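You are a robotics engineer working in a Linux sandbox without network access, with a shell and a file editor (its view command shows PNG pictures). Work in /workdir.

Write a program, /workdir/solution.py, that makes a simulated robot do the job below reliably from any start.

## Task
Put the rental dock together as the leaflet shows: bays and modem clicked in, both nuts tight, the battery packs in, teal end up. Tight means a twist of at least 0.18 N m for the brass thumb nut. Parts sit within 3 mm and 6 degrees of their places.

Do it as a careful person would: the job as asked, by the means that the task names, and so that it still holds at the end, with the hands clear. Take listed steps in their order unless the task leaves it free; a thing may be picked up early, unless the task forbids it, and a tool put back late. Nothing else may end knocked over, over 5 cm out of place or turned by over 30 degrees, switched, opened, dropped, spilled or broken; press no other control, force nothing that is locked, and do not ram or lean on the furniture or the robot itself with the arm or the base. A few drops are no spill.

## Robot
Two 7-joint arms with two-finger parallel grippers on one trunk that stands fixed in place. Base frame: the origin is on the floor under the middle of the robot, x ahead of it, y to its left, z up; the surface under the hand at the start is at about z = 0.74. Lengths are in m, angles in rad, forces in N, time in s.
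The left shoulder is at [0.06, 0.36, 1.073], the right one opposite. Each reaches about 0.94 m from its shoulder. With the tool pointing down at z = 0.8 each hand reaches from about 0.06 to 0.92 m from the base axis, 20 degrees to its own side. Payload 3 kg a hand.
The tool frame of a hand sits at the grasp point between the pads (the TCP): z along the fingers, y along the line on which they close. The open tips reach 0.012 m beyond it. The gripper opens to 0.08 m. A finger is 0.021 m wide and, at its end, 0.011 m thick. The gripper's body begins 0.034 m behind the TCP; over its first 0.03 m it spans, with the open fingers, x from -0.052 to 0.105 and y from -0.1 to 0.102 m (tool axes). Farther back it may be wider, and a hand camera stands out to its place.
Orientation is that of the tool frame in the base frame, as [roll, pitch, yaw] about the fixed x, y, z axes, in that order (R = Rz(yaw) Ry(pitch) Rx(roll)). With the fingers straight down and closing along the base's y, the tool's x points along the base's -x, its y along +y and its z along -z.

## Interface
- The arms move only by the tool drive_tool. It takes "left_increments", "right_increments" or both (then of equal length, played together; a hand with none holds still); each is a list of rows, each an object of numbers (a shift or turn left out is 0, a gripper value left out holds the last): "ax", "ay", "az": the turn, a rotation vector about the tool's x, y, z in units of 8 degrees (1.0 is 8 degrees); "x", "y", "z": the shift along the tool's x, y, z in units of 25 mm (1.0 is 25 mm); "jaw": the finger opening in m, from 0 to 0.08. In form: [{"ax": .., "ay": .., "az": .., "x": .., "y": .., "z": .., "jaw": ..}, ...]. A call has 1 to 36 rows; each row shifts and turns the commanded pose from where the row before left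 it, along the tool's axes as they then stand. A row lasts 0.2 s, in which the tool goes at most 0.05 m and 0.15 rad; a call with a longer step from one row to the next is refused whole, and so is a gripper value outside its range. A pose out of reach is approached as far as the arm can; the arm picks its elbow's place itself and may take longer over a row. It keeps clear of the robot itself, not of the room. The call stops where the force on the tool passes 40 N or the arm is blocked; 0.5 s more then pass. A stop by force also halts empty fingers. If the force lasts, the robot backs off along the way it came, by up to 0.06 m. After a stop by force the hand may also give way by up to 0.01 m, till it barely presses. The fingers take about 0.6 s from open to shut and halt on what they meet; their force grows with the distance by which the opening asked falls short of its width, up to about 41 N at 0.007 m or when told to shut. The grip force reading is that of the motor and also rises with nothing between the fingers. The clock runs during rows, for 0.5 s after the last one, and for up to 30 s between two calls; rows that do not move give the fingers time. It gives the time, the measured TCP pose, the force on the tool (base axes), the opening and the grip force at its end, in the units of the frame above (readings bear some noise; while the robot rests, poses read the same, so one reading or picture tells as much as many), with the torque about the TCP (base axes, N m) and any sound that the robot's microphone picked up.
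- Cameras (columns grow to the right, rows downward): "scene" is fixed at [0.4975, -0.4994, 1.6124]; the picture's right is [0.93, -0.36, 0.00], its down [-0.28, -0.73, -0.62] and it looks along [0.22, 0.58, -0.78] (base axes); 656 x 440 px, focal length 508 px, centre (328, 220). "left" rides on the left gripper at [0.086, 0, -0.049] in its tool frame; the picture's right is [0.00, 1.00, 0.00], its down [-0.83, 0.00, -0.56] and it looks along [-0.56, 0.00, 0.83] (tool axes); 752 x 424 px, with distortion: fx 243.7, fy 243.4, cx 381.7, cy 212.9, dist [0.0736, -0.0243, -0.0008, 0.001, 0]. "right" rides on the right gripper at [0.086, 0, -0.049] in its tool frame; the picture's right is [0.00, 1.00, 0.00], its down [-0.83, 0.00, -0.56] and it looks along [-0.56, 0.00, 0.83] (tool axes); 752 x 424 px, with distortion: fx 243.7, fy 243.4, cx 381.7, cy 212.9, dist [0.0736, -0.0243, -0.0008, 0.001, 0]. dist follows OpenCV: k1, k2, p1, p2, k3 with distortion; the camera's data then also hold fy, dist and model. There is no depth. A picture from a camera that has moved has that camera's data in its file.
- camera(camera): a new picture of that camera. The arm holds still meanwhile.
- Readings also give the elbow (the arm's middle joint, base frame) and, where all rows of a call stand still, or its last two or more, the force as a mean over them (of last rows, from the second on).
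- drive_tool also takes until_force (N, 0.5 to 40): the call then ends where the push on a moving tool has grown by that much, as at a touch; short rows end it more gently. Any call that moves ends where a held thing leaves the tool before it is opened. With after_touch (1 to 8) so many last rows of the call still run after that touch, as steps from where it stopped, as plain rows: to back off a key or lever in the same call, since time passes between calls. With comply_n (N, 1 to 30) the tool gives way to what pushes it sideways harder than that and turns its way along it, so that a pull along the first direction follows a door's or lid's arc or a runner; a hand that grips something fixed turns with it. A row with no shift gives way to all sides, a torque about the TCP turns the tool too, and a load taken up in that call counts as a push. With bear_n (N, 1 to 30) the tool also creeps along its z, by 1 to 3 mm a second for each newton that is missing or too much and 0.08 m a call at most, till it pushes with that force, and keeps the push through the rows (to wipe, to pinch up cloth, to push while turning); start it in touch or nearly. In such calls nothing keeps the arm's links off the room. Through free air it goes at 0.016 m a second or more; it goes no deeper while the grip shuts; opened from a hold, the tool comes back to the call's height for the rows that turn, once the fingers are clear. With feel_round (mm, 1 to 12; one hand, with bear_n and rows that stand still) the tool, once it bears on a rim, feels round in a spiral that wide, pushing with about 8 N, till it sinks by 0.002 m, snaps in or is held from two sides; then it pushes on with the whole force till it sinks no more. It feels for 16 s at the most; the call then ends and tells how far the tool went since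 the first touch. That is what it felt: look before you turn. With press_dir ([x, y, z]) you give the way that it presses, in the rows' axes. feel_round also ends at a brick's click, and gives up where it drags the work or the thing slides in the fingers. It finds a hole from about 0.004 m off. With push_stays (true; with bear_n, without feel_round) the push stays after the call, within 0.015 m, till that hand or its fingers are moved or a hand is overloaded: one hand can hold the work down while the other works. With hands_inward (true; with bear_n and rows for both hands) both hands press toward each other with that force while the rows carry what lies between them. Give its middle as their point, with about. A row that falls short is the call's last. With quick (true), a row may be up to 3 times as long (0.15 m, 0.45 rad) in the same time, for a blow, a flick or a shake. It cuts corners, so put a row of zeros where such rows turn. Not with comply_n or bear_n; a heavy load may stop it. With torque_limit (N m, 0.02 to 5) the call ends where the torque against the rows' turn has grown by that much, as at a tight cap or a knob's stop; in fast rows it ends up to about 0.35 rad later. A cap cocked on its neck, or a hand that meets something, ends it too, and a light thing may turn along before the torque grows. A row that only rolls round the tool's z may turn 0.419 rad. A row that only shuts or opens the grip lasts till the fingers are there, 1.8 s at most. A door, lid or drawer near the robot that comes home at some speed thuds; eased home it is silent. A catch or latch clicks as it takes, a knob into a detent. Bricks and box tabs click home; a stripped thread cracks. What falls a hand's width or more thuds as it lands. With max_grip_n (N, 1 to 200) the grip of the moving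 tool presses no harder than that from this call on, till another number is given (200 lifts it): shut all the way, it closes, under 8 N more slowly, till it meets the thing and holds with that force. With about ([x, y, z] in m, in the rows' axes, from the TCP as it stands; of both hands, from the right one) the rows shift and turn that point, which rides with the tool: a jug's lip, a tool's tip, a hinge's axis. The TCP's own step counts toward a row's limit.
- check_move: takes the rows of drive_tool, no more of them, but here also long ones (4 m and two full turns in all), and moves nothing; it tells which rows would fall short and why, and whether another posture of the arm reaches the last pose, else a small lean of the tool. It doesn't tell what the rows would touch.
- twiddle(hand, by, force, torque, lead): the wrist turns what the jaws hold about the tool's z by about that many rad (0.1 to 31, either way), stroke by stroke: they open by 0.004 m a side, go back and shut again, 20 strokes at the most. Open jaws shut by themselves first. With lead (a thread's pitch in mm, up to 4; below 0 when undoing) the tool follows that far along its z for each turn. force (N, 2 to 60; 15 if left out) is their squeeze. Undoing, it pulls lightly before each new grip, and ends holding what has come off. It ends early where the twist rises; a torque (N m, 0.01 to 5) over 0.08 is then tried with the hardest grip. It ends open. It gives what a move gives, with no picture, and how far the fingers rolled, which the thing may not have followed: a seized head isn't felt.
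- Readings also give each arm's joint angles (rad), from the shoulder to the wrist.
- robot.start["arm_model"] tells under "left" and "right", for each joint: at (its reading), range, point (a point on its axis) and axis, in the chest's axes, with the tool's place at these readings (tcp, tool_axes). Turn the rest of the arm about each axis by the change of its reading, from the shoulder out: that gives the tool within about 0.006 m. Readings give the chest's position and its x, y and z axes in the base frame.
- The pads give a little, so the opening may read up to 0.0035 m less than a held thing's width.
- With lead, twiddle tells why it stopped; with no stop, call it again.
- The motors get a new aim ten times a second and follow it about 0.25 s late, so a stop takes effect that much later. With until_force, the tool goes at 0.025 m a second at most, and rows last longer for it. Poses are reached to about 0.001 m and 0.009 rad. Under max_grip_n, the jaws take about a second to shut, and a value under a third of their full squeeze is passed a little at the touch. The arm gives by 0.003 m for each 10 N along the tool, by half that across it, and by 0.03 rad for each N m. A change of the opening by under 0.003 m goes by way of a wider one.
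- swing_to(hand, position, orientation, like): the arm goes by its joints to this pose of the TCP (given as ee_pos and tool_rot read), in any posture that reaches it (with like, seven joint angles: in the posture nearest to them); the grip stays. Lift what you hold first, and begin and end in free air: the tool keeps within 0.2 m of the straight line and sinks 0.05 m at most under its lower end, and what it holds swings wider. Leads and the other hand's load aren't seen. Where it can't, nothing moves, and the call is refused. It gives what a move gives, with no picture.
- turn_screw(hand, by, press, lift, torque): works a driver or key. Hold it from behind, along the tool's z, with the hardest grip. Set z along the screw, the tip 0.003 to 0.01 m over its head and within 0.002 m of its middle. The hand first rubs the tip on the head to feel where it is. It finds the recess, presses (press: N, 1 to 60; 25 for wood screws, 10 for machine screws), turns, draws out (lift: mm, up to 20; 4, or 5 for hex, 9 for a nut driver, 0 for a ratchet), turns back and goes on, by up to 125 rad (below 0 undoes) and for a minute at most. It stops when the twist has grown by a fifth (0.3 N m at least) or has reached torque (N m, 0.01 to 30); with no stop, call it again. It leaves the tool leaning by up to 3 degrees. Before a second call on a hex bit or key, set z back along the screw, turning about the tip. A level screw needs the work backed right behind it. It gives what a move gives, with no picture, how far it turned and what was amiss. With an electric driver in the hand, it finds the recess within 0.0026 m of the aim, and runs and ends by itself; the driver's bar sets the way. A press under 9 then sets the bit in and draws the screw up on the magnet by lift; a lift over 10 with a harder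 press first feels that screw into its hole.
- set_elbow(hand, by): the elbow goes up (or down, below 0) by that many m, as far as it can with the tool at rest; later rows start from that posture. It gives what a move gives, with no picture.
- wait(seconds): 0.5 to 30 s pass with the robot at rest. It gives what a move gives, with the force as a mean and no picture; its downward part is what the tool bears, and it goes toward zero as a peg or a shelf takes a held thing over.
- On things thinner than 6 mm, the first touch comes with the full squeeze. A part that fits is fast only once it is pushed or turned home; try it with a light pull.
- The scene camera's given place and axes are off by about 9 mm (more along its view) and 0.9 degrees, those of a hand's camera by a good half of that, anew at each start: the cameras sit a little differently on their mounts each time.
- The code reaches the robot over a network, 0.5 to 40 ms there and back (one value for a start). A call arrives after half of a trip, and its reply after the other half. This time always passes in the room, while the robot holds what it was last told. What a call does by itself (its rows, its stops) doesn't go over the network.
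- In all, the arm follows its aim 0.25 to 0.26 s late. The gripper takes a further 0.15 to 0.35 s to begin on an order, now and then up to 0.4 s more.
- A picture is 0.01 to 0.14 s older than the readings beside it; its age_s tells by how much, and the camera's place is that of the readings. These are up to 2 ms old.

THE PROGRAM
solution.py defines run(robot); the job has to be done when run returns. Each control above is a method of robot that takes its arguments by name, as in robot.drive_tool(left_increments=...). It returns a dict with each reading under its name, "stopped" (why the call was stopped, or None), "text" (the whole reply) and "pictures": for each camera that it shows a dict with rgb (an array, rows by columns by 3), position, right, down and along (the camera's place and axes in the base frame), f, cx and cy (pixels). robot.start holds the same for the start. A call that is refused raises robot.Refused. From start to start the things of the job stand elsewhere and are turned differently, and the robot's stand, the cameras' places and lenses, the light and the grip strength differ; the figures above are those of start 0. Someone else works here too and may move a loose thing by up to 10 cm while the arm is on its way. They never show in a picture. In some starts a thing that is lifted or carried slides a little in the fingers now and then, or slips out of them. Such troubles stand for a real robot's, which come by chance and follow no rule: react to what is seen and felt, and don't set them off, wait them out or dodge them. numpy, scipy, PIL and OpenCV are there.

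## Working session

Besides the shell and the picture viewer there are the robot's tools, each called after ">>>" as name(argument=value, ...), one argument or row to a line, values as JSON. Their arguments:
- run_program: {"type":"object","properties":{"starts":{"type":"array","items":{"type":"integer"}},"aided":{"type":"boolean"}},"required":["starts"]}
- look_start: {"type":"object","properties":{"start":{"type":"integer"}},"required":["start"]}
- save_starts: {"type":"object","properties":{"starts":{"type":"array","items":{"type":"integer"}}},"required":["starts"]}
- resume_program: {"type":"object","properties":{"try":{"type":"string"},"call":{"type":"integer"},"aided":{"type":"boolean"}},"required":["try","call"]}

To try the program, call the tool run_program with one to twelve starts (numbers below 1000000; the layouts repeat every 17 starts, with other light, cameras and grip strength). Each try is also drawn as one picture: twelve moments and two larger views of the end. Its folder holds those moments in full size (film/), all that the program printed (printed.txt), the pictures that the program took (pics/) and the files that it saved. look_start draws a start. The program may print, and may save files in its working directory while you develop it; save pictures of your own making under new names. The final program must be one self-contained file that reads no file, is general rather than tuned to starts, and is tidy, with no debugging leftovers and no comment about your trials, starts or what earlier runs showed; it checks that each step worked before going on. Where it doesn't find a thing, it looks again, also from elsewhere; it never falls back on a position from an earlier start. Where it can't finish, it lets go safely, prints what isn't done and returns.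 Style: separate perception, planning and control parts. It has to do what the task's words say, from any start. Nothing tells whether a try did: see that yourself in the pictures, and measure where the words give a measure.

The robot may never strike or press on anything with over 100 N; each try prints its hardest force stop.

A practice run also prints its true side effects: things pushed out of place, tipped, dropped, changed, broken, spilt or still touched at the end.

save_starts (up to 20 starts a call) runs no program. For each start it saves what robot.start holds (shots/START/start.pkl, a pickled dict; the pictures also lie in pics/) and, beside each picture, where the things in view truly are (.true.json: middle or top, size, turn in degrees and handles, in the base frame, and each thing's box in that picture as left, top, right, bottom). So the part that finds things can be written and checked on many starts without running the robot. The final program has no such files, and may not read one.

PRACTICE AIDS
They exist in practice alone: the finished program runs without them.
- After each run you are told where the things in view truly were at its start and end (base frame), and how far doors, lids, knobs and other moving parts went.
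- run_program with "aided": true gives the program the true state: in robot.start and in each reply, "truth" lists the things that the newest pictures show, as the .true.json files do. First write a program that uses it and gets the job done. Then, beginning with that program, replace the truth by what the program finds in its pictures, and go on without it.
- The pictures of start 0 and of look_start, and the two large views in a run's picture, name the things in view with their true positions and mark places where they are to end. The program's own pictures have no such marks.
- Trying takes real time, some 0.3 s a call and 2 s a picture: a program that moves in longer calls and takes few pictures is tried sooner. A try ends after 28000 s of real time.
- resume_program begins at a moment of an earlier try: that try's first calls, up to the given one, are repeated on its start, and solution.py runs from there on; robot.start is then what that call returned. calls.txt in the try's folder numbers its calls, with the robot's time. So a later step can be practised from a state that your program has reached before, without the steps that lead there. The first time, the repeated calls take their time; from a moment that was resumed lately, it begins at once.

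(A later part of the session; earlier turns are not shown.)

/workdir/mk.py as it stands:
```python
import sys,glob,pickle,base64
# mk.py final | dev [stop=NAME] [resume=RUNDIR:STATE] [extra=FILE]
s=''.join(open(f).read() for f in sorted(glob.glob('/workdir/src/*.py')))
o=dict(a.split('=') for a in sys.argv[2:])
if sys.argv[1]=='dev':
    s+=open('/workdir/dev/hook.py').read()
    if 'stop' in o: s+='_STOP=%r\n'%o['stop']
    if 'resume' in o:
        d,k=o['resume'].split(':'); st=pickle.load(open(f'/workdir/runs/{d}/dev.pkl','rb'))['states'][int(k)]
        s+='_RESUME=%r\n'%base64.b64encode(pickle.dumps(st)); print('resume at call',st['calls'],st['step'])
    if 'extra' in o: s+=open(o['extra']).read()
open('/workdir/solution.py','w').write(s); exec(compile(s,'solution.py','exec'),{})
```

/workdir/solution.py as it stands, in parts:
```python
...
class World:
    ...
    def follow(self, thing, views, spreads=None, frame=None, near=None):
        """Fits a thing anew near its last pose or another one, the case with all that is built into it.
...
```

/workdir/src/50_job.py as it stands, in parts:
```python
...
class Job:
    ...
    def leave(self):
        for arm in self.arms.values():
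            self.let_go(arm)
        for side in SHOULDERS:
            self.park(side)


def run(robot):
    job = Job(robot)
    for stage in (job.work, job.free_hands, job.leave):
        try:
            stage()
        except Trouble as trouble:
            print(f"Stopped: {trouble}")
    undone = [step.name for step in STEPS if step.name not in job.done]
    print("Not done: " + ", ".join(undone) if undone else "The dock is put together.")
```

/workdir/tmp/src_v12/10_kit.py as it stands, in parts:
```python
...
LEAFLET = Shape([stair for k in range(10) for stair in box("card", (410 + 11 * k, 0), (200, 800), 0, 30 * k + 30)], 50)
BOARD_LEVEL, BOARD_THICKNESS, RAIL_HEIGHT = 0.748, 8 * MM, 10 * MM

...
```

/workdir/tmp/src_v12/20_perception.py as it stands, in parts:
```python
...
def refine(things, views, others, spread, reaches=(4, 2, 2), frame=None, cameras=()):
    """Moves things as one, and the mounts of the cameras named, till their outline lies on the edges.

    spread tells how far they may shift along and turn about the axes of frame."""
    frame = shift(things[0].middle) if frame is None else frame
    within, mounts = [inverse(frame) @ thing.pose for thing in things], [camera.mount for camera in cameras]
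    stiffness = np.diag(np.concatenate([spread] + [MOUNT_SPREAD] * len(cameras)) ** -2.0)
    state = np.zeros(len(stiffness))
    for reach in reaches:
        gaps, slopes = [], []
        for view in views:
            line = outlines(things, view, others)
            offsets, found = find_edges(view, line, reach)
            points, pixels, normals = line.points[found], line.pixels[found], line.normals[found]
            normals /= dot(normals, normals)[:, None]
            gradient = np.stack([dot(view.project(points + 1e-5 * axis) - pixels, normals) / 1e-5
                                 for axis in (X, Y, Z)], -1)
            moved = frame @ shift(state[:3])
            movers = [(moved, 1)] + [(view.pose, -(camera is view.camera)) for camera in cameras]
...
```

```bash
cd /workdir && sed -n 361,700p src/20_perception.py
```

```text
        rotations, places = poses[:, :3, :3].astype(np.float32), poses[:, None, :3, 3].astype(np.float32)
        for view in views:
            eyes = ((view.pose[:3, 3] - places) @ rotations)[:, 0] - self.part.middle
            aspect = (eyes @ self.aspects.direction.T).argmax(1)
            points = self.aspects.points[aspect, :samples] @ rotations.transpose(0, 2, 1) + places
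            odds, _ = self._read(view, points, self.layers[aspect, :samples])
            total, most = total + odds.mean(1) * self.aspects.area[aspect] / dot(eyes, eyes), most + 1 / dot(eyes, eyes)
        return total / most / self.aspects.area.mean()

    def climb(self, pose, spread, samples):
        """A random search round a pose, narrowing down; returns the better of the best pose and its lookalike."""
        random, views = np.random.default_rng(0), self.views_of(pose)
        frame = shift(apply(pose, self.part.middle))
        within, best = inverse(frame) @ pose, np.zeros(6)
        for scale in np.geomspace(1, 0.2, 5):
            steps = best + random.normal(size=(80, 6)) * spread * scale
            moves = np.tile(np.eye(4), (len(steps), 1, 1))
            moves[:, :3, :3], moves[:, :3, 3] = Rotation.from_rotvec(steps[:, 3:]).as_matrix(), steps[:, :3]
            best = steps[np.argsort(-self.score(frame @ moves @ within, views, samples))[:5]].mean(0)
        poses = np.array(lookalikes(self.part, frame @ nudge(best) @ within))
        scores = self.score(poses, views)
        return scores.max(), poses[scores.argmax()]

    def best_of(self, poses, count):
        """The best scoring of many poses, leaving out those much like a better one."""
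        middles = poses[:, :3] @ np.r_[self.part.middle, 1]
        cells, scores, best = np.round(middles[:, :2] / 0.06) @ (100, 1), np.ones(len(poses)), []
        for cell in np.unique(cells):
            members = np.flatnonzero(cells == cell)
            for chunk in np.array_split(members, len(members) // 1500 + 1):
                scores[chunk] += self.score(poses[chunk], self.views_of(poses[members[len(members) // 2]]), 32)
        while len(best) < count and scores.max() > 0:
            best.append(poses[scores.argmax()])
            distance = np.linalg.norm(middles - middles[scores.argmax()], axis=1) / max(self.part.size)
            scores[distance < 0.6] = 1 + (scores[distance < 0.6] - 1) * 0.9
            scores[(distance < 0.4) & (parallelism(self.part, poses, best[-1]) > 0.85)] = 0
        return best


class Terrain:
    """The height of things over each square millimetre, also widened by two safety margins."""

    CORNER, CELLS = np.array([0.25, -0.8]), (1600, 1000)

    def __init__(self, things):
        self.exact = np.zeros(self.CELLS, np.float32)
        patches = [thing.points[thing.shape.edges.solid == solid]
                   for thing in things for solid in set(thing.shape.edges.solid)]
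        for patch in sorted(patches, key=lambda patch: patch[:, 2].max()):
            cells = np.round(np.column_stack(self._cells(patch))).astype(np.int32)
            cv2.fillConvexPoly(self.exact, cv2.convexHull(cells), patch[:, 2].max())
        self.narrow, self.wide = (cv2.dilate(self.exact, cv2.getStructuringElement(cv2.MORPH_ELLIPSE, (size, size)))
                                  for size in (5, 13))

    def _cells(self, points):
        return [((points[..., axis] - self.CORNER[axis]) / MM).astype(np.float32) for axis in (0, 1)]

    def under(self, points, heights):
        return cv2.remap(heights, *np.atleast_2d(*self._cells(points)), cv2.INTER_NEAREST).reshape(points.shape[:-1])

    def gaps(self, points, heights):
        return points[..., 2] - self.under(points, heights)

    def bears(self, thing):
        """Whether a thing neither floats above the terrain nor is sunk into it."""
        points = apply(thing.pose, thing.shape.skin)
        return self.gaps(points, self.narrow).min() < 4 * MM and (self.gaps(points, self.exact) < -5 * MM).mean() < 0.1


def lookalikes(part, pose):
    """The poses of a part that give its hull the same place."""
    middle = shift(part.hull.middle)
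    axes = {CASE: [0 * Z, Z], COVER: [0 * Z, Z]}.get(part, [0 * Z, X])
    return [pose @ middle @ turn(axis * np.pi) @ inverse(middle) for axis in axes]


def parallelism(part, poses, pose):
    """The cosine of the widest angle between those axes of poses that tell on a part's hull."""
    return abs((poses * pose)[..., :3, 2 * part.round:3].sum(-2)).min(-1)


def proposals(evidence, area, terrain, step, count=20000):
    """Poses round the points above the terrain where a part's colours show; half are level, half turned at random."""
    part, random, wide = evidence.part, np.random.default_rng(0), evidence.part in (COVER, CASE)
    axes = [np.arange(low, high, step) for low, high in (*area.T, BOARD_LEVEL + np.array([0, 0.17]))]
    grid = np.stack(np.meshgrid(*axes), -1).reshape(len(axes[1]), -1, 3)
    grid = grid[(terrain.gaps(grid, terrain.exact) > -0.2 * part.size[2])
                & (terrain.gaps(grid, terrain.wide) < 0.6 * max(part.size))]
    probes = np.array([0 * X, X, Y, -X, -Y]) * np.median(part.size) * (0.3 if wide else 0.15)
    presence = evidence.presence(grid[:, None] + probes).mean(1)
    chances = np.maximum(presence - min(presence.max() - 0.35, 0.15), 0) ** 3
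    level = [turn(Z * yaw) @ stance for yaw in np.arange(0, 2 * np.pi, 0.1)
             for stance in ([UPRIGHT] if wide else [UPRIGHT, ON_BACK, ON_SIDE])]
    poses = np.array(level)[random.integers(len(level), size=count)]
    turns = random.normal(size=(count // 2, 4)) * ((0.15, 0.15, 1, 1) if wide else 1)
    poses[::2, :3, :3] = Rotation.from_quat(turns).as_matrix()
    poses[:, :3, 3] = random.choice(grid, count, p=chances / chances.sum())
    poses[:, :3, 3] += random.uniform(-0.5, 0.5, (count, 3)) * step
    return poses @ shift(-part.middle)


FREE = np.array([3 * MM, 3 * MM, 3 * MM, 0.05, 0.05, 0.08])
RESTING = np.array([3 * MM, 3 * MM, 1e-6, 1e-6, 1e-6, 0.08])
SLIDING = np.array([0.3 * MM, 0.5 * MM, 4 * MM, 0.0005, 0.002, 0.0005])
PIVOTING = np.array([3 * MM, 0.5 * MM, 3 * MM, 0.0005, 0.12, 0.0005])
SEATED = np.array([0.5 * MM, 0.5 * MM, 0.5 * MM, 0.03, 0.03, 0.02])
RESTARTS = np.random.default_rng(0).normal(size=(16, 6)) * np.r_[0, 0, np.linspace(0.7, 2, 14)][:, None]


def share(things, views, others):
    """The part of the things' outline that the pictures confirm."""
    confirmed, expected = agreement(things, views, others)
    return confirmed / max(expected, 20)


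def lies_flat(thing):
    return abs(thing.pose[2, :3]).max() > 1 - 1e-5


def laid_flat(thing, terrain):
    """The thing set exactly on the face and the level that it nearly lies on, or None."""
    axis = abs(thing.pose[2, :3]).argmax()
    up = thing.pose[:3, axis] * np.sign(thing.pose[2, axis])
    middle = shift(thing.middle)
    flat = Thing(thing.shape, middle @ turn(unit(np.cross(up, Z)) * np.arccos(min(up[2], 1)))
                 @ inverse(middle) @ thing.pose)
    drop = min(terrain.under(apply(flat.pose, flat.shape.skin), terrain.exact) - flat.bottom, key=abs)
    flat.pose = shift(Z * drop) @ flat.pose
    return flat if abs(drop) < 6 * MM else None


def overlap(first, second):
    """Whether the middle of either thing lies in the other's hull."""
    return any((abs(apply(inverse(a.pose), apply(b.pose, b.shape.hull.middle)) - a.shape.hull.middle)
                < a.shape.hull.size / 2 + 5 * MM).all() for a, b in ((first, second), (second, first)))


# A sighting's merit adds what its edges and its colours say; share is that of its outline that is confirmed.
Sighting = namedtuple("Sighting", "merit share thing")


def sightings_near(pose, evidence, others, terrain):
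    """Fits a pose and its lookalike to the edges, each both freely and laid flat."""
    part, views = evidence.part, evidence.views_of(pose)
    for guess in lookalikes(part, pose) if views else ():
        free = Thing(part, guess)
        refine([free], views, others, FREE, (9, 5, 3, 2) if max(part.size) > 0.1 else (4, 3, 2))
        flat = laid_flat(free, terrain)
        if flat:
            refine([flat], views, others, RESTING, (4, 3, 2))
        for thing in filter(None, (flat, free)):
            confirmed, expected = agreement([thing], views, others)
            edges = (confirmed - (0.34 if thing is flat else 0.4) * expected) / len(part.corners) / (len(views) + 1)
            colours = evidence.score(thing.pose[None], views)[0]
            yield Sighting(5 * edges + colours, confirmed / max(expected, 20), thing)


def search(part, backdrops, others, area, terrain, likely=()):
    """Sightings of a part at some likely poses and, in any attitude, at the most promising places of an area."""
    evidence, step = Evidence(part, backdrops), np.clip(np.median(part.size) / 6, 5 * MM, 14 * MM)
    spread = np.repeat([step, np.clip(18 * MM / max(part.size), 0.12, 0.5)], 3)
    likely = [pose for pose in likely if evidence.score(pose[None], evidence.views_of(pose))[0] > -0.1]
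    guesses, tried = likely + evidence.best_of(proposals(evidence, area, terrain, step), 16), []
    for score, pose in sorted((evidence.climb(pose, spread, 64) for pose in guesses), key=lambda pair: -pair[0]):
        if score > 0 and len(tried) < 8 and sum(overlap(Thing(part, pose), other) for other in tried) < 5:
            thing = Thing(part, evidence.climb(pose, spread / 2, 300)[1])
            if not any(np.linalg.norm(thing.middle - other.middle) < 3 * MM
                       and parallelism(part, thing.pose, other.pose) > 0.98 for other in tried):
                tried.append(thing)
    return [sighting for pose in likely + [thing.pose for thing in tried]
            for sighting in sightings_near(pose, evidence, others, terrain)]


def rough_case_pose(views, top=CASE):
    """The pose of the case, with its front toward the robot, from a sighting of it or its cover; or None."""
    plain = [Thing(Shape(box("wood", (700, 0), (900, 1400), -8, 0), 500), shift(Z * BOARD_LEVEL))]
    sightings = search(top, {view: backdrop(view, plain) for view in views}, [],
                       np.array([[0.4, -0.5], [1.0, 0.5]]), Terrain(plain))
    for merit, _, thing in sorted(sightings, key=lambda sighting: -sighting.merit):
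        if merit > 0 and tilt(thing.pose) < 0.2 and thing.pose[0, 0] > 0:
            return shift(np.r_[thing.middle[:2], BOARD_LEVEL]) @ turn(Z * heading(thing.pose))
    return None


class World:
    """What is known of the work: the board, the case, the loose parts and those built in."""

    # Shares of confirmed outline: a thing counts as gone; as there; as fairly fitted; as well fitted.
    GONE, SEEN, FAIR, SURE = 0.3, 0.42, 0.55, 0.85
    CONVINCING = 0.15  # the least product of a sighting's merit and share

    def __init__(self):
        self.board = self.case = None
        self.loose, self.built, self.last_seen = [], {}, {}

    def around(self, thing=None):
        return [other for other in (self.board, self.case, *self.built.values(), *self.loose) if other is not thing]

    def terrain(self, without=None):
        return Terrain([*self.around(without), Thing(LEAFLET, self.board.pose)])

    def on_dock(self, thing):
        """Whether some of a thing lies over the case."""
        points = apply(inverse(self.case.pose), thing.points)
        return (abs(points[:, :2]) < CASE.size[:2] / 2).all(1).any()

    def goal(self, step):
        """Where a step's part is to sit; a host that is the same half turned counts as facing like the case."""
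        host = self.built.get(step.host, self.case).pose
        yaw = heading(self.case.pose) + wrap(heading(host) - heading(self.case.pose), np.pi)
        return shift(host[:3, 3]) @ turn(Z * yaw) @ step.place

    def missing(self):
        known = [thing.shape for thing in self.around()]
        return [part for part, count in KIT.items() if known.count(part) < count]

    def spot_case(self, views):
        """Finds the case roughly anywhere in front of the robot."""
        pose = rough_case_pose(views)
        if pose is not None:
            self.case, self.board = Thing(CASE, pose), Thing(BOARD, pose)
        return pose is not None

    def calibrate(self, views, wider_views):
        """Finds the case and the cameras' mounts together, from views all round the case."""
        cameras = list(dict.fromkeys(view.camera for view in views))
        spread = np.array([0.02, 0.02, 0.01, 0.0005, 0.0005, 0.1])
        self.case.pose = shift(np.r_[self.case.pose[:2, 3], BOARD_LEVEL]) @ turn(Z * heading(self.case.pose))
        for camera in cameras:
            own = [view for view in views if view.camera is camera]
            refine([self.case], own, [], spread, (14, 10, 7, 5, 3, 3, 2, 2), cameras=[camera])
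        refine([self.case], views + wider_views, [], spread, (3, 2, 2), cameras=cameras)
        self.board.pose = self.case.pose
        return all(share([self.case], [view for view in views if view.camera is camera], []) > 0.55
                   for camera in cameras)

    def expect_in_stands(self):
        self.loose = [Thing(part, self.board.pose @ place) for part, places in STANDS.items() for place in places]

    def follow(self, thing, views, spreads=None, frame=None, near=None):
        """Fits a thing anew near its last pose or another one, the case with all that is built into it.

        Each further spread has to fit clearly better. Tells whether the pictures show the thing there."""
        group = [thing, *self.built.values()] if thing is self.case else [thing]
        others = [other for other in self.around() if other not in group]
        jump, best, fitted = np.eye(4) if near is None else near @ inverse(thing.pose), 0, []
        frame = shift(thing.middle) if frame is None else frame
        for rank, spread in enumerate(spreads or [RESTING if lies_flat(thing) else FREE]):
            for count, step in enumerate(RESTARTS[:3 if thing is self.case else None]):
                moved = jump @ frame @ nudge(step * spread) @ inverse(frame)
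                trial = [Thing(member.shape, moved @ member.pose) for member in group]
                refine(trial, views, others, spread, (9, 5, 3, 2) if count else (4, 2, 2), moved @ frame)
                merit = share(trial, views, others) * (1 if count else 1.05) - 0.12 * rank
                if merit > best:
                    best, fitted = merit, trial
                if best > self.SURE - 0.12 * rank:
                    break
            if best > self.FAIR:
                break
        for member, found in zip(group, fitted if best > self.SEEN else ()):
            spin = rotation_between(member.pose, found.pose)[2] * member.shape.round
            member.pose = found.pose @ turn(Z * -spin)
        return best > self.SEEN

    def forget(self, thing):
        self.loose.remove(thing)
        self.last_seen[thing.shape] = thing.pose

    def drop_absent(self, views, things):
        """Forgets those of the things that pictures should show well but do not; tells whether there were any."""
        before = len(self.loose)
        for thing in list(things):
            good = [view for view in nearest_views(views, thing.middle, 50)
                    if np.linalg.norm(view.pose[:3, 3] - thing.middle) < 0.4]
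            confirmed, expected = agreement([thing], good, self.around(thing))
            enough = expected >= 0.15 * len(thing.shape.corners) or expected >= 60
            if enough and confirmed < self.GONE * expected and not self.follow(thing, good):
                self.forget(thing)
        return len(self.loose) < before

    def likely_poses(self, part):
        """Where a part is kept, belongs or was last seen, unless one is known to be there."""
        poses = [self.board.pose @ place for place in STANDS.get(part, ())]
        poses += [self.last_seen[part]] if part in self.last_seen else []
        poses += [raised(self.goal(step), step.inside / 2) for step in STEPS
                  if step.part is part and step.host in (None, *self.built)]
        return [pose for pose in poses
                if not any(other.shape is part and overlap(Thing(part, pose), other) for other in self.around())]

    def is_credible(self, thing, views, terrain):
        """Whether a thing that was sighted rests on or in something, is no known one, and shows in two views."""
        if not (terrain.bears(thing) or any(np.linalg.norm(Thing(thing.shape, pose).middle - thing.middle) < 8 * MM
                                            for pose in self.likely_poses(thing.shape))):
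            return False
        witnesses = sum(agreement([thing], [view], self.around())[0] >= 12 for view in views)
        return witnesses > 1 and not any(overlap(thing, other) for other in self.loose)

    def discover(self, parts, views):
        """Takes in the most convincing sighting of any of the parts; tells whether there is one."""
        others, terrain = self.around(), self.terrain()
        backdrops = {view: backdrop(view, others) for view in views}
        area = self.board.pose[:2, 3] + BOARD_AREA + [[-0.03], [0.03]]
        sightings = [sighting for part in parts
                     for sighting in search(part, backdrops, others, area, terrain, self.likely_poses(part))]
        for merit, seen, thing in sorted(sightings, key=lambda sighting: -sighting.merit):
            if merit * seen > self.CONVINCING and seen > self.SEEN and self.is_credible(thing, views, terrain):
                self.loose.append(thing)
                return True
        return False

    def take_stock(self, views):
        """Checks what is known against the pictures and searches them for what is missing."""
        if not self.follow(self.case, nearest_views(views, self.case.middle, -100)):
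            self.follow(self.case, views, near=rough_case_pose(views, COVER if "cover" in self.built else CASE))
        self.drop_absent(views, self.loose)
        for group in ([COVER], [PACK, SIGN], [BAY], [MODEM, NUT]):
            while parts := [part for part in group if part in self.missing()]:
                if not self.discover(parts, views):
                    break

    def adopt(self, step):
        """Counts a loose thing as built in if it sits in a step's place; tells whether one does."""
        goal, (offset, slant) = self.goal(step), LEEWAY[step.part]
        for thing in self.loose if step.name not in self.built else ():
            miss = thing.middle - apply(goal, step.part.middle)
            miss[2] -= np.clip(miss[2], 0, THREAD_LENGTH + 2 * MM) * (step.part is NUT)
            facing = step.part.half_turn or thing.pose[:3, 0] @ goal[:3, 0] > 0
            if thing.shape is step.part and np.linalg.norm(miss) < offset * MM and facing and tilt(thing.pose) < slant:
                self.loose.remove(thing)
                self.built[step.name] = thing
                break
        return step.name in self.built

    def doubt(self, step):
        """Counts a step's part as loose again until it is seen in its place anew."""
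        if step.name in self.built:
            self.loose.append(self.built.pop(step.name))
```

```bash
cd /workdir && cat src/30_planning.py
```

```text
# ======================================================================================
# Planning: which hand takes a part how, where it may rest on the way, and the paths.
# ======================================================================================

SHOULDERS = {"left": np.array([0.06, 0.36, 1.073]), "right": np.array([0.06, -0.36, 1.073])}
DOWN = np.diag([-1.0, 1, -1, 1])
PARKING = {side: shift([0.38, np.sign(shoulder[1]) * 0.5, 1.08]) @ DOWN for side, shoulder in SHOULDERS.items()}
UPPER_ARM, FOREARM, WRIST_OFFSET = 0.3265, 0.3925, 0.088
YAW_RANGE = 2.86  # to either side of the wrist's middle
CAMERA_PLACE, CAMERA_AXIS = np.array([0.086, 0, -0.049]), np.array([-0.56, 0, 0.828])
HOVER = 0.09
STROKE_STEP = 0.14


def hanging(tool):
    """The tool's frame, turned about the line on which the fingers close till its z points down."""
    return tool @ turn(Y * np.arctan2(-tool[2, 0], -tool[2, 2]))


def backed_off(tool, distance):
    """A tool pose moved upward without moving along the line on which the fingers close."""
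    return shift(hanging(tool)[:3, 2] * -distance) @ tool


def middle_yaw(side, positions):
    """The hand's yaw at which its last joint is in the middle of its range."""
    away = positions - SHOULDERS[side]
    return np.arctan2(away[..., 1], away[..., 0]) - np.sign(SHOULDERS[side][1]) * np.pi / 4


def hand_yaw(side, poses):
    middle = middle_yaw(side, poses[..., :3, 3])
    yaw = np.arctan2(-poses[..., 1, 0] - poses[..., 0, 1], poses[..., 1, 1] - poses[..., 0, 0])
    return middle + wrap(yaw - middle)


def lean(poses):
    return np.arccos(np.clip(-poses[..., 2, 2], -1, 1))


def reach_left(side, poses):
    """How much farther the arm could stretch at these poses of its tool."""
    axis = poses[..., :3, 2]
    flange = poses[..., :3, 3] - 0.207 * axis - SHOULDERS[side]
    along = dot(flange, axis)
    across = np.linalg.norm(flange - along[..., None] * axis, axis=-1)
    return UPPER_ARM + FOREARM - np.hypot(along, across - WRIST_OFFSET)


def wrist_bend(side, poses):
    """About how far the tool points down from the line of the forearm, with the elbow up."""
    axis = poses[..., :3, 2]
    flange = poses[..., :3, 3] - 0.207 * axis - SHOULDERS[side]
    dip = np.arctan2(-axis[..., 2], dot(axis, unit(flange * (1, 1, 0))))
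    out = np.linalg.norm(flange[..., :2], axis=-1) - WRIST_OFFSET * np.sin(dip)
    down = WRIST_OFFSET * np.cos(dip) - flange[..., 2]
    span = np.hypot(out, down)
    corner = np.arccos(np.clip((span ** 2 + FOREARM ** 2 - UPPER_ARM ** 2) / (2 * span * FOREARM), -1, 1))
    return dip - np.arctan2(down, out) - corner - 0.21


def strain(side, poses):
    """A cost of tool poses that grows with lean and near the arm's limits; infinite beyond them."""
    reach = np.minimum(reach_left(side, poses), reach_left(side, raised(poses, HOVER)))
    yaw = YAW_RANGE - abs(hand_yaw(side, poses) - middle_yaw(side, poses[..., :3, 3]))
    cost = lean(poses) ** 2 + 0.3 * np.maximum(1 - reach / 0.025, 0) ** 2 + 0.3 * np.maximum(1 - yaw / 0.5, 0) ** 2
    cost += np.clip((-0.25 - wrist_bend(side, poses)) / 0.3, 0, 1.4) ** 2
    return np.where((reach > 0.003) & (yaw > 0.08), cost, np.inf)


def between(side, start, end, step, turn_step, ramp=1):
    """Poses along a straight move that keeps the wrist in its range, slow at both ends for ramp rows."""
    first, last = (np.r_[pose[:3, 3], unit(np.cross(pose[:3, 2], Z)) * lean(pose), hand_yaw(side, pose)]
                   for pose in (start, end))
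    change = last - first
    length = max(np.linalg.norm(change[:3]) / step, (np.linalg.norm(change[3:6]) + abs(change[6])) / turn_step)
    speeds = np.zeros(0)
    while speeds.sum() <= length:
        ranks = np.arange(1, len(speeds) + 2)
        speeds = np.minimum(np.minimum(ranks, ranks[::-1]) / ramp, 1)
    states = first + change * (np.cumsum(speeds) / speeds.sum())[:, None]
    return [shift(state[:3]) @ turn(state[3:6]) @ turn(Z * state[6]) @ DOWN for state in states]


def within(shape, points, margin):
    """Which points lie in the boxes round a shape's solids."""
    inside = ((points > shape.low - margin) & (points < shape.high + margin)).all(-1)
    near = points[inside][:, None]
    inside[inside] = ((near > shape.lows - margin) & (near < shape.highs + margin)).all(2).any(1)
    return inside


def leading_points(shape, spacing, balls=()):
    """Points on the front and the sides of a piece of the gripper."""
    ball = BALL_RADIUS * unit(surface(Shape(box("hand", ORIGIN, (20, 20), -10, 10)), 2 * MM))
    points = np.vstack([surface(shape, spacing), *(middle + ball for middle in balls)])
    buried = within(shape, points + Z * 0.2 * MM, -0.1 * MM)
    for middle in balls:
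        buried |= np.linalg.norm(points - middle, axis=1) < BALL_RADIUS - 0.1 * MM
    return points[~buried]


HAND_POINTS = leading_points(HAND, 10 * MM, HAND_BALLS)
FINGER_POINTS = np.array([point - Y * MM for point in leading_points(finger_shape(2 * MM), 5 * MM) if point[1] > 0])


def finger_points(opening):
    return np.vstack([(FINGER_POINTS + Y * opening / 2) * (1, side, 1) for side in (-1, 1)])


def keep_clear(poses, points, blocked, free):
    """Strikes from free the poses that carry any of the points to where they are blocked; few are tried first."""
    for subset in (points[::37], points):
        chosen = np.flatnonzero(free)
        for chunk in np.array_split(chosen, len(chosen) * len(subset) // 100000 + 1) if len(chosen) else ():
            placed = poses[chunk, :3, :3].astype(np.float32) @ subset.T.astype(np.float32)
            placed += poses[chunk, :3, 3:]
            free[chunk] = ~blocked(placed.transpose(0, 2, 1)).any(1)


def hand_fits(tools, openings, blocks_fingers, blocks_body=None):
    free = np.ones(len(tools), bool)
    for side in (-1, 1):
        fingers = tools.copy()
        fingers[:, :, 3] += side * tools[:, :, 1] * np.reshape(openings, (-1, 1)) / 2
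        keep_clear(fingers, FINGER_POINTS * (1, side, 1), blocks_fingers, free)
    if blocks_body:
        keep_clear(tools, HAND_POINTS, blocks_body, free)
    return free


def has_room(terrain, tools, openings, body=True):
    """At which poses the hand is clear of the terrain, and so on the way straight down to them."""
    return hand_fits(tools, openings, lambda points: terrain.gaps(points, terrain.narrow) < 0.4 * MM,
                     body and (lambda points: terrain.gaps(points, terrain.wide) < 4 * MM))


# Where a part can be held: the axis along which the fingers close, the point between
# their tips, the width there, and a cost that puts the better holds first.
HOLDS = {
    BAY: [(Y, (0, 0, 44), 23.4, 0), (Y, (22, 0, 42), 23.4, 0.6), (Y, (29, 0, 25), 23.4, 0.9), (Y, (0, 0, 6), 23.4, 0.9),
          (X, (0, 0, 44), 70.2, 0.5), (X, (0, 0, 33), 70.2, 0.6), (X, (0, 0, 12), 70.2, 0.9),
          (Z, (0, 3, 25), 50, 1), (Z, (26, 3, 25), 50, 1.1)],
    MODEM: [(axis, (0, 0, height), width, cost + extra) for axis, width, cost in ((Y, 30, 0), (X, 14, 0.1))
            for height, extra in ((25, 0), (20, 0.3), (15, 0.7))] + [(Z, (0, 0, 15.5), 31, 1)],
    NUT: [(Y, (0, 0, 10.5), 26, 0), (Y, (0, 0, 12.5), 26, 0.25), (Y, (0, 0, 8.5), 26, 0.5), (Z, (0, 0, 8), 16, 1)],
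    COVER: [(Y, (48.1, 0, 18), 71, 0), (X, (48.1, 0, 18), 18, 1.2)]
    + [(Y, (x, y, 3.5), 19.3, cost) for x, cost in ((6, 0.3), (-12, 0.7)) for y in (-22.5, 22.5)],
    SIGN: [(Y, (0, 0, 101), 56, 0), (Y, (0, 0, 80), 56, 0.4), (Y, (0, 0, 50), 56, 0.8), (Y, (0, 0, 15), 56, 1),
           (X, (0, 0, 101), 3.3, 0.3), (X, (0, 20, 100), 3.3, 0.7), (X, (0, 20, 55), 3.3, 1), (X, (0, 20, 10), 3.3, 1)],
    PACK: [(X, (0, 0, 110), 61.7, 0), (X, (0, 0, 90), 61.7, 0.4), (X, (0, 0, 60), 61.7, 0.6), (X, (0, 0, 25), 61.7, 1),
           (Y, (0, 0, 110), 14.6, 0.1), (Y, (22, 0, 105), 14.6, 0.7), (Y, (22, 0, 60), 14.6, 0.8),
           (Y, (0, 0, 10), 14.6, 1)],
}
# Where that point lies on the pads, as tool x and z, and a cost; the last ones are for the flat card.
BITES = [(0, 6, 0), (0, 3, 0.05), (0, 9.3, 0.15), (-6.5, 8.5, 0.5), (6.5, 8.5, 0.5),
         (0, 11.3, 1), (-9.8, 11.3, 1.5), (9.8, 11.3, 1.5)]
SEATING_LEAN = {BAY: 0.42, MODEM: 0.42, NUT: 1.25, COVER: 0.85, SIGN: 0.95, PACK: 0.95}
RESTING_LEAN, MOST_SLOPE = 1.25, 0.65
WIDE_GAP, NARROW_GAP = 4 * MM, 2 * MM  # between each open finger and the part
RELAY_COST = 1.0

# A grasp's pose is that of the tool in the part's frame.
Grasp = namedtuple("Grasp", "pose width cost")
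Transfer = namedtuple("Transfer", "side thing grasp opening goal final")


def opening_for(width, gap):
    return np.minimum(width + 2 * gap, WIDEST)


@lru_cache(None)
def grasps_of(part):
    """All grasps round each hold in which the open hand is clear of the part, as arrays."""
    grasps = []
    for (axis, anchor, width, cost), flip, pitch in product(HOLDS[part], (1, -1), np.arange(-31, 32) * 0.1):
        along = turn(axis * pitch)[:3, :3] @ (X if axis is Z else -Z)
        pose = shift(np.array(anchor) * MM)
        pose[:3, :3] = np.column_stack([np.cross(flip * axis, along), flip * axis, along])
        grasps += [Grasp(pose @ shift(np.array([-x, 0, -z]) * MM), width * MM, cost + extra)
                   for x, z, extra in BITES[:None if part is SIGN else 5]]
    poses, widths, costs = map(np.array, zip(*grasps))
    fit = hand_fits(poses, opening_for(widths, WIDE_GAP), lambda points: within(part, points, 1.5 * MM),
                    lambda points: within(part, points, 3 * MM))
    return Grasp(poses[fit], widths[fit], costs[fit])


def pinches(thing):
    """Grasps at any yaw, also across a thing's corners, for where the hand has no room to meet its faces."""
    skin, grasps = apply(thing.pose, thing.shape.skin), []
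    for yaw, pitch, ahead, depth in product(np.arange(36) * np.pi / 18, np.arange(-4, 5) * 0.15, (0, -7, 7), (4, 8)):
        tool = shift(summit(skin, 6 * MM)) @ turn(Z * yaw) @ turn(Y * pitch) @ DOWN @ at((ahead, 0), depth - 12)
        x, y, z = apply(inverse(tool), skin).T
        span = y[(abs(x) < 12 * MM) & (z < 13 * MM)]
        if len(span) and np.ptp(span) < WIDEST - 2 * NARROW_GAP and z.min() > -0.02:
            grasps.append(Grasp(inverse(thing.pose) @ tool @ shift(Y * (span.max() + span.min()) / 2), np.ptp(span),
                                2 + abs(ahead) / 14 + 2 / depth))
    return grasps


def alike(part, pose):
    """The poses that are the same to a part as the one given."""
    count = 11 if part.round else 2 if part.half_turn else 1
    return np.array([pose @ turn(Z * 2 * np.pi * k / count) for k in range(count)])


def resembling(tools, poses):
    """How many of the poses each tool pose is near to."""
    return sum((abs(tools - pose)[..., :3, :] < (0.25, 0.25, 0.25, 0.02)).all((-1, -2)) for pose in poses)


class Station:
    """A place of a part, with the cost of each grasp there: by hand, by pose alike and by grasp.

    Tool poses near the shunned ones cost more, and so does turning the sign's other face to the front."""

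    def __init__(self, part, pose, terrain, grasps, shunned, most_lean=RESTING_LEAN):
        self.poses = alike(part, pose)
        tools = self.poses[:, None] @ grasps.pose
        usable = (lean(tools) < most_lean) & (abs(tools[..., 2, 1]) < MOST_SLOPE)
        widths = np.broadcast_to(grasps.width, usable.shape)
        usable[usable] = has_room(terrain, tools[usable], opening_for(widths[usable], NARROW_GAP))
        tools = tools[usable]
        tight = ~has_room(terrain, tools, opening_for(widths[usable], WIDE_GAP), body=False)
        self.costs = np.full((len(SHOULDERS), *usable.shape), np.inf, np.float32)
        either_hand = tools[:, 2, 1] ** 2 + 0.25 * tight + 3 * resembling(tools, shunned)
        self.costs[:, usable] = [strain(side, tools) + either_hand for side in SHOULDERS]
        self.costs[:, 1:] += part is SIGN

    def pose_for(self, hand, grasp):
        return self.poses[self.costs[hand, :, grasp].argmin()]


def resting_places(world, thing, terrain, stances):
    """Poses in which a part can be put down: in a free stand, or on the roomiest spots of the board."""
    part, board = thing.shape, world.board
    places = [board.pose @ place for place in STANDS.get(part, ())]
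    places = [place for place in places
              if not any(overlap(Thing(part, place), other) for other in world.loose if other is not thing)]
    bare, level, bulky = Terrain([board]), board.pose[2, 3], part is COVER
    room = cv2.distanceTransform((abs(terrain.exact - level - 7 * MM) < 8 * MM).astype(np.uint8), cv2.DIST_L2, 3) * MM
    spots = apply(board.pose, np.array(list(product(range(-80, 260, 20), range(-320, 321, 20), [0]))) * MM)
    for stance in stances:
        stance = stance @ shift(-part.middle)
        outside = apply(stance, surface(part.hull, 6 * MM))
        outward = outside[:, :2] / outside[:, :2].max(0)
        quarters = [(outward * signs > 0.1).all(1) for signs in product((-1, 1), repeat=2)]
        for yaw in np.arange(1 if part.round and tilt(stance) < 0.1 else 8) * np.pi / 4:
            points = spots[:, None] + apply(turn(Z * yaw), outside)
            ground = bare.under(points, bare.exact)
            top = ground.max(1)
            steady = np.all([(ground[:, quarter].max(1) > top - MM) for quarter in quarters], 0)
            free = terrain.under(points, terrain.wide).max(1) < top + MM
            low = (top > level - MM) & (top < level + MM + RAIL_HEIGHT * bulky)
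            merit = np.minimum(terrain.under(points, room).min(1), 0.1) - 0.2 * spots[:, 0]
            merit = np.where(steady & free & low, merit - bulky * np.linalg.norm(spots - thing.middle, axis=1), -np.inf)
            for _ in range(20 if bulky else 5):
                best = merit.argmax()
                if np.isfinite(merit[best]):
                    height = top[best] - apply(stance, part.corners)[:, 2].min()
                    places.append(shift(np.r_[spots[best, :2], height]) @ turn(Z * yaw) @ stance)
                merit[np.linalg.norm(spots - spots[best], axis=1) < (0.01 if bulky else 0.09)] = -np.inf
    return places


class Planner:
    """Finds the cheapest chains of transfers that bring a thing to a goal, or with none, to a resting place."""

    def __init__(self, world, thing, goal, shunned):
        self.world, self.thing, self.shunned, self.terrain = world, thing, shunned, world.terrain(thing)
        self.grasps, self.stances = grasps_of(thing.shape), STANCES[thing.shape]
        if goal is None and max(thing.shape.size) < WIDEST:
            self.grasps = Grasp(*map(np.array, zip(*zip(*self.grasps), *pinches(thing))))
            self.stances = [*self.stances, shift(-thing.pose[:3, 3]) @ thing.pose]
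        self.start = self._station(thing.pose)
        self.goals = [] if goal is None else [self._station(goal, SEATING_LEAN[thing.shape])]
        self.relays = []

    def _station(self, pose, *most_lean):
        return Station(self.thing.shape, pose, self.terrain, self.grasps, self.shunned, *most_lean)

    def allow_relays(self):
        if np.isfinite(self.start.costs).any():
            self.relays = [self._station(pose) for pose in
                           resting_places(self.world, self.thing, self.terrain, self.stances)
                           if self.goals or np.linalg.norm((pose - self.thing.pose)[:2, 3]) > 0.05]

    def options(self, hand_costs):
        """The first transfers of chains, as (cost of the chain, planner, station, hand, grasp)."""
        stations = self.goals + self.relays
        if not stations:
            return []
        costs = np.array([station.costs.min(1) for station in stations])
        onward = np.array([0.0] * len(self.goals) + [np.inf if self.goals else 0.0] * len(self.relays))
        for _ in range(3 * len(self.goals)):
            arrival = (costs + onward[:, None, None]).min(0) + self.grasps.cost
            onward[1:] = (costs[1:] + arrival).min((1, 2)) + RELAY_COST
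        onward += [0.3 * np.linalg.norm((station.poses[0] - self.thing.pose)[:3, 3]) for station in stations]
        totals = costs + onward[:, None, None] + (self.start.costs.min(1) + self.grasps.cost + hand_costs[:, None])
        best = np.argsort(totals, axis=None)[:min(np.isfinite(totals).sum(), 3000)]
        return [(totals[index], self, stations[index[0]], *index[1:])
                for index in zip(*np.unravel_index(best, totals.shape))]

    def transfer(self, station, hand, index):
        start, pose, width = self.start.pose_for(hand, index), self.grasps.pose[index], self.grasps.width[index]
        spin, tool = inverse(self.thing.pose) @ start, start @ pose
        wide = has_room(self.terrain, tool[None], opening_for(width, WIDE_GAP), body=False)[0]
        return Transfer(list(SHOULDERS)[hand], self.thing, Grasp(spin @ pose, width, self.grasps.cost[index]),
                        opening_for(width, WIDE_GAP if wide else NARROW_GAP),
                        station.pose_for(hand, index) @ inverse(spin), station in self.goals)


def plans(world, things, goal, hand_costs, shunned):
    """Transfers that bring one of the things toward a goal, best first; relays are weighed only where they may pay."""
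    planners = [Planner(world, thing, goal, shunned) for thing in things]
    for most in (RELAY_COST + 0.6, np.inf):
        options = [option for planner in planners for option in planner.options(hand_costs) if option[0] < most]
        for _, planner, *choice in sorted(options, key=lambda option: option[0]):
            yield planner.transfer(*choice)
        for planner in planners if np.isfinite(most) else ():
            planner.allow_relays()


def set_downs(world, side, thing, grasp, shunned):
    """Where a thing that is held in a grasp can be put down, best first."""
    terrain, hand = world.terrain(thing), list(SHOULDERS).index(side)
    only = Grasp(*(np.array([field]) for field in grasp))
    places = resting_places(world, thing, terrain, [*STANCES[thing.shape], shift(-thing.pose[:3, 3]) @ thing.pose])
    stations = [Station(thing.shape, pose, terrain, only, shunned) for pose in places]
    stations = [station for station in stations if np.isfinite(station.costs[hand].min())]
    return [station.pose_for(hand, 0) for station in sorted(stations, key=lambda station: station.costs[hand].min())]


def fingertip_poses(point):
    """Tool poses, upright and leaning, in which the shut fingertips press on a point from above."""
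    turns = [turn(Z * yaw) @ turn((roll, pitch, 0)) @ DOWN for yaw, roll, pitch in
             product(np.arange(24) * np.pi / 12, (0, -0.25, 0.25), (0, -0.3, 0.3, -0.6, 0.6))]
    return np.array([shift(point + summit(-apply(pose, finger_points(0)), MM)) @ pose for pose in turns])


def drags(world, thing, shunned):
    """Ways to slide a thing to where a hand can take it, best first: each a hand and its first and last pose."""
    terrain, grasps, skin = world.terrain(thing), grasps_of(thing.shape), apply(thing.pose, thing.shape.skin)
    base, options = thing.middle + np.array([X, Y, -X, -Y]) * 0.012, []
    presses = fingertip_poses(summit(skin, 6 * MM))
    presses = presses[has_room(terrain, presses, 0)]
    for bearing in heading(world.case.pose) + np.arange(16) * np.pi / 8:
        starts = presses
        for length in np.arange(1, 15) * 0.015:
            move = shift(turn(Z * bearing)[:3, 0] * length)
            sunk = [(terrain.gaps(points, terrain.exact) < -2 * MM).mean() for points in (skin, apply(move, skin))]
            starts = starts[has_room(terrain, move @ starts, 0)]
            ground = terrain.under(apply(move, base), terrain.exact)
            if not len(starts) or sunk[1] > sunk[0] + 0.005 or ground.min() < BOARD_LEVEL - MM:
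                break
            cost = (Station(thing.shape, move @ thing.pose, terrain, grasps, shunned).costs + grasps.cost).min()
            for side in SHOULDERS:
                costs = cost + 15 * length + strain(side, move @ starts) + 3 * resembling(starts, shunned)
                options.append((costs.min(), side, starts[costs.argmin()], move @ starts[costs.argmin()]))
    return [option[1:] for option in sorted(options, key=lambda option: option[0]) if np.isfinite(option[0])]


def route(world, side, start, end, load=None, hold=None):
    """The corners of the lowest safe way between two tool poses: up, across and down; none if there is no way.

    While a part is missing, the way keeps above all places where it might be."""
    if not world.board:
        return [end]
    terrain, floor = world.terrain(load), BOARD_LEVEL + (0.16 if world.missing() else 0.065)
    points = np.vstack([HAND_POINTS[::2], finger_points(WIDEST)[::5], finger_points(0)[::5],
                        *([apply(hold, load.shape.corners)] if load else [])])
    for height in np.arange(min(start[2, 3], end[2, 3]), 1.2, 0.01):
        first, last = (raised(pose, max(height - pose[2, 3], 0)) for pose in (start, end))
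        swept = (apply(pose, points) for pose in [first, *between(side, first, last, 0.012, 0.08)])
        if all(cloud[:, 2].min() > floor and terrain.gaps(cloud, terrain.wide).min() > 0.012 for cloud in swept):
            return [first, last, end]
    return []


def lifted_clear(side, pose, least_height):
    """A tool pose raised above all parts, and drawn toward the shoulder as far as the arm's reach asks."""
    pose = raised(pose, max(BOARD_LEVEL + 0.17 - apply(pose, HAND_POINTS)[:, 2].min(), least_height - pose[2, 3], 0))
    homeward = unit((SHOULDERS[side] - pose[:3, 3]) * (1, 1, 0))
    for _ in range(40):
        if reach_left(side, pose) < 0.02:
            pose = shift(homeward * 0.01) @ pose
    return pose


def viewpoint(side, target, yaw, slant, distance):
    """A tool pose, high above all parts, whose camera looks at a target from as near as the arm reaches."""
    rotation = turn(Z * yaw) @ turn(Y * (0.595 - slant)) @ DOWN
    pose = shift(target - apply(rotation, CAMERA_PLACE + CAMERA_AXIS * distance)) @ rotation
    return lifted_clear(side, pose, 0.94)


def strokes(terrain, seat, opening):
    """The ways to turn a nut on its seat, best first: each a hand and its poses through one clockwise stroke."""
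    options, head = [], seat[:3, 3] + Z * 10.5 * MM
    for side, pitch in product(SHOULDERS, (0, -0.3, 0.3)):
        grip = turn(Y * pitch) @ DOWN @ shift(Z * -6 * MM)
        yaws = middle_yaw(side, head) + np.arange(YAW_RANGE - 0.3, 0.3 - YAW_RANGE, -STROKE_STEP)
        poses = np.array([shift(head) @ turn(Z * yaw) @ grip for yaw in yaws])
        free = (reach_left(side, poses) > 0.015) & has_room(terrain, poses, opening)
        for ok, run in groupby(zip(poses, free), key=lambda pair: pair[1]):
            run = np.array([pose for pose, _ in run])
            spare = max(len(run) - 17, 0) // 2
            run = run[spare:len(run) - spare]
            if ok and len(run) > 3:
                merit = len(run) * STROKE_STEP - 1.5 * abs(pitch) + min(reach_left(side, run).min(), 0.1)
                options.append((merit, side, run))
    return [option[1:] for option in sorted(options, key=lambda option: -option[0])]
```

```bash
cd /workdir && cp -r src tmp/src_v13 && python - <<'E'
import re
p='src/20_perception.py'; s=open(p).read()
a="        gaps, slopes = [], []\n"; assert s.count(a)==1
s=s.replace(a,"        gaps, slopes = [np.zeros(0)], [np.zeros((0, len(state)))]\n"); open(p,'w').write(s)
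p='src/50_job.py'; s=open(p).read()
a='''def run(robot):
    job = Job(robot)
    for stage in (job.work, job.free_hands, job.leave):
        try:
            stage()
        except Trouble as trouble:
'''
assert a in s
s=s.replace(a,'''def run(robot):
    """Does the job; whatever stops it, the hands put down what they hold and leave."""
    job = Job(robot)
    for stage in (job.work, job.free_hands, job.leave):
        try:
            stage()
        except Exception as trouble:
''')
open(p,'w').write(s)
E
python mk.py final && grep -n -B3 "^# =====.*$" solution.py | grep -v "^--" | awk -F'[:-]' '{print}' | cut -c1-70 | head -70; python -m pyflakes solution.py 2>&1 | head; python -m pycodestyle --max-line-length=120 solution.py 2>&1 | head; awk 'length>120' solution.py | wc -l; wc -l solution.py; grep -nE "open\(|truth|pickle|_log|imwrite|\.save" solution.py
```

```text
13-from scipy.ndimage import gaussian_filter
14-from scipy.spatial.transform import Rotation
15-
16:# =================================================================
17-# Geometry: poses are 4 x 4 matrices, lengths are in metres, angles
18:# =================================================================
84-    return np.arccos(np.clip(pose[2, 2], -1, 1))
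85-
86-
87:# =================================================================
88-# The kit's drawings, in millimetres. A shape's origin is the middl
89-# its axes are those of the finished dock: x to the back, y to the 
90:# =================================================================
300-    return Shape([solid for side in (-1, 1) for thickness, back, f
301-                  box("hand", (0, side * (inner + thickness / 2 + 
302-                      (21 + 2 * margin, thickness + 2 * margin), b
303:# ================================================================
304-# Perception: the drawings are fitted to the hand cameras' picture
305:# ================================================================
998-        if step.name in self.built:
999-            self.loose.append(self.built.pop(step.name))
1000-
1001:# ===============================================================
1002-# Planning: which hand takes a part how, where it may rest on the
1003:# ===============================================================
1411-                options.append((merit, side, run))
1412-    return [option[1:] for option in sorted(options, key=lambda o
1413-
1414:# ===============================================================
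1415-# Control: the arms.
1416:# ===============================================================
1637-        self._mind_load()
1638-        return self.view(self.link.robot.camera(camera=self.side)
1639-
1640:# ===============================================================
1641-# The job.
1642:# ===============================================================
python3.13: No module named pyflakes
python3.13: No module named pycodestyle
0
2075 solution.py
```

```bash
cd /workdir && python - <<'E'
import glob
for k,p in enumerate(sorted(glob.glob('src/*.py'))):
    s=open(p).read().strip('\n')+'\n'
    open(p,'w').write(('\n\n' if k else '')+s)
E
python mk.py final && python - <<'E'
import ast,re,collections
s=open('/workdir/solution.py').read(); t=ast.parse(s)
names=collections.Counter(re.findall(r'[A-Za-z_]\w*',s))
print('used once:',[n.name for n in ast.walk(t) if isinstance(n,(ast.FunctionDef,ast.ClassDef)) and names[n.name]<2],[n.id for n in ast.walk(t) if isinstance(n,ast.Name) and isinstance(n.ctx,ast.Store) and names[n.id]<2])
g={}; exec(s,g)
w=g['World'](); w.case=g['Thing'](g['CASE'],g['shift']([0.65,0,0.748])); w.board=g['Thing'](g['BOARD'],w.case.pose)
print('follow with no views:',w.follow(w.case,[]))
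print('triple blank lines:',s.count('\n\n\n\n'),'trailing blanks:',len(re.findall(r' +\n',s)))
E
rm -rf tmp/src_v13; cp -r src tmp/src_v13; md5sum solution.py
```

```text
used once: [] ['BOARD_THICKNESS']
follow with no views: False
triple blank lines: 0 trailing blanks: 0
06520790dde8453569738e2b77fb3672  solution.py
```

```bash
cd /workdir && grep -n "BOARD_THICKNESS" -r src dev/hook.py && sed -i 's/^BOARD_LEVEL, BOARD_THICKNESS, RAIL_HEIGHT = 0.748, 8 \* MM, 10 \* MM$/BOARD_LEVEL, RAIL_HEIGHT = 0.748, 10 * MM/' src/10_kit.py && python mk.py final && grep -n "^BOARD_LEVEL" solution.py && rm -rf tmp/src_v13 && cp -r src tmp/src_v13 && cp solution.py tmp/solution_v13.py && md5sum solution.py && tail -22 solution.py
```

```text
src/10_kit.py:185:BOARD_LEVEL, BOARD_THICKNESS, RAIL_HEIGHT = 0.748, 8 * MM, 10 * MM
269:BOARD_LEVEL, RAIL_HEIGHT = 0.748, 10 * MM
ad2dd6187e209f6d6291414bfddca22b  solution.py
                    self.carry_out(step)
                    self.done.append(step.name)
            if first_pass:
                self.review()

    def leave(self):
        for arm in self.arms.values():
            self.let_go(arm)
        for side in SHOULDERS:
            self.park(side)


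def run(robot):
    """Does the job; whatever stops it, the hands put down what they hold and leave."""
    job = Job(robot)
    for stage in (job.work, job.free_hands, job.leave):
        try:
            stage()
        except Exception as trouble:
            print(f"Stopped: {trouble}")
    undone = [step.name for step in STEPS if step.name not in job.done]
    print("Not done: " + ", ".join(undone) if undone else "The dock is put together.")
```

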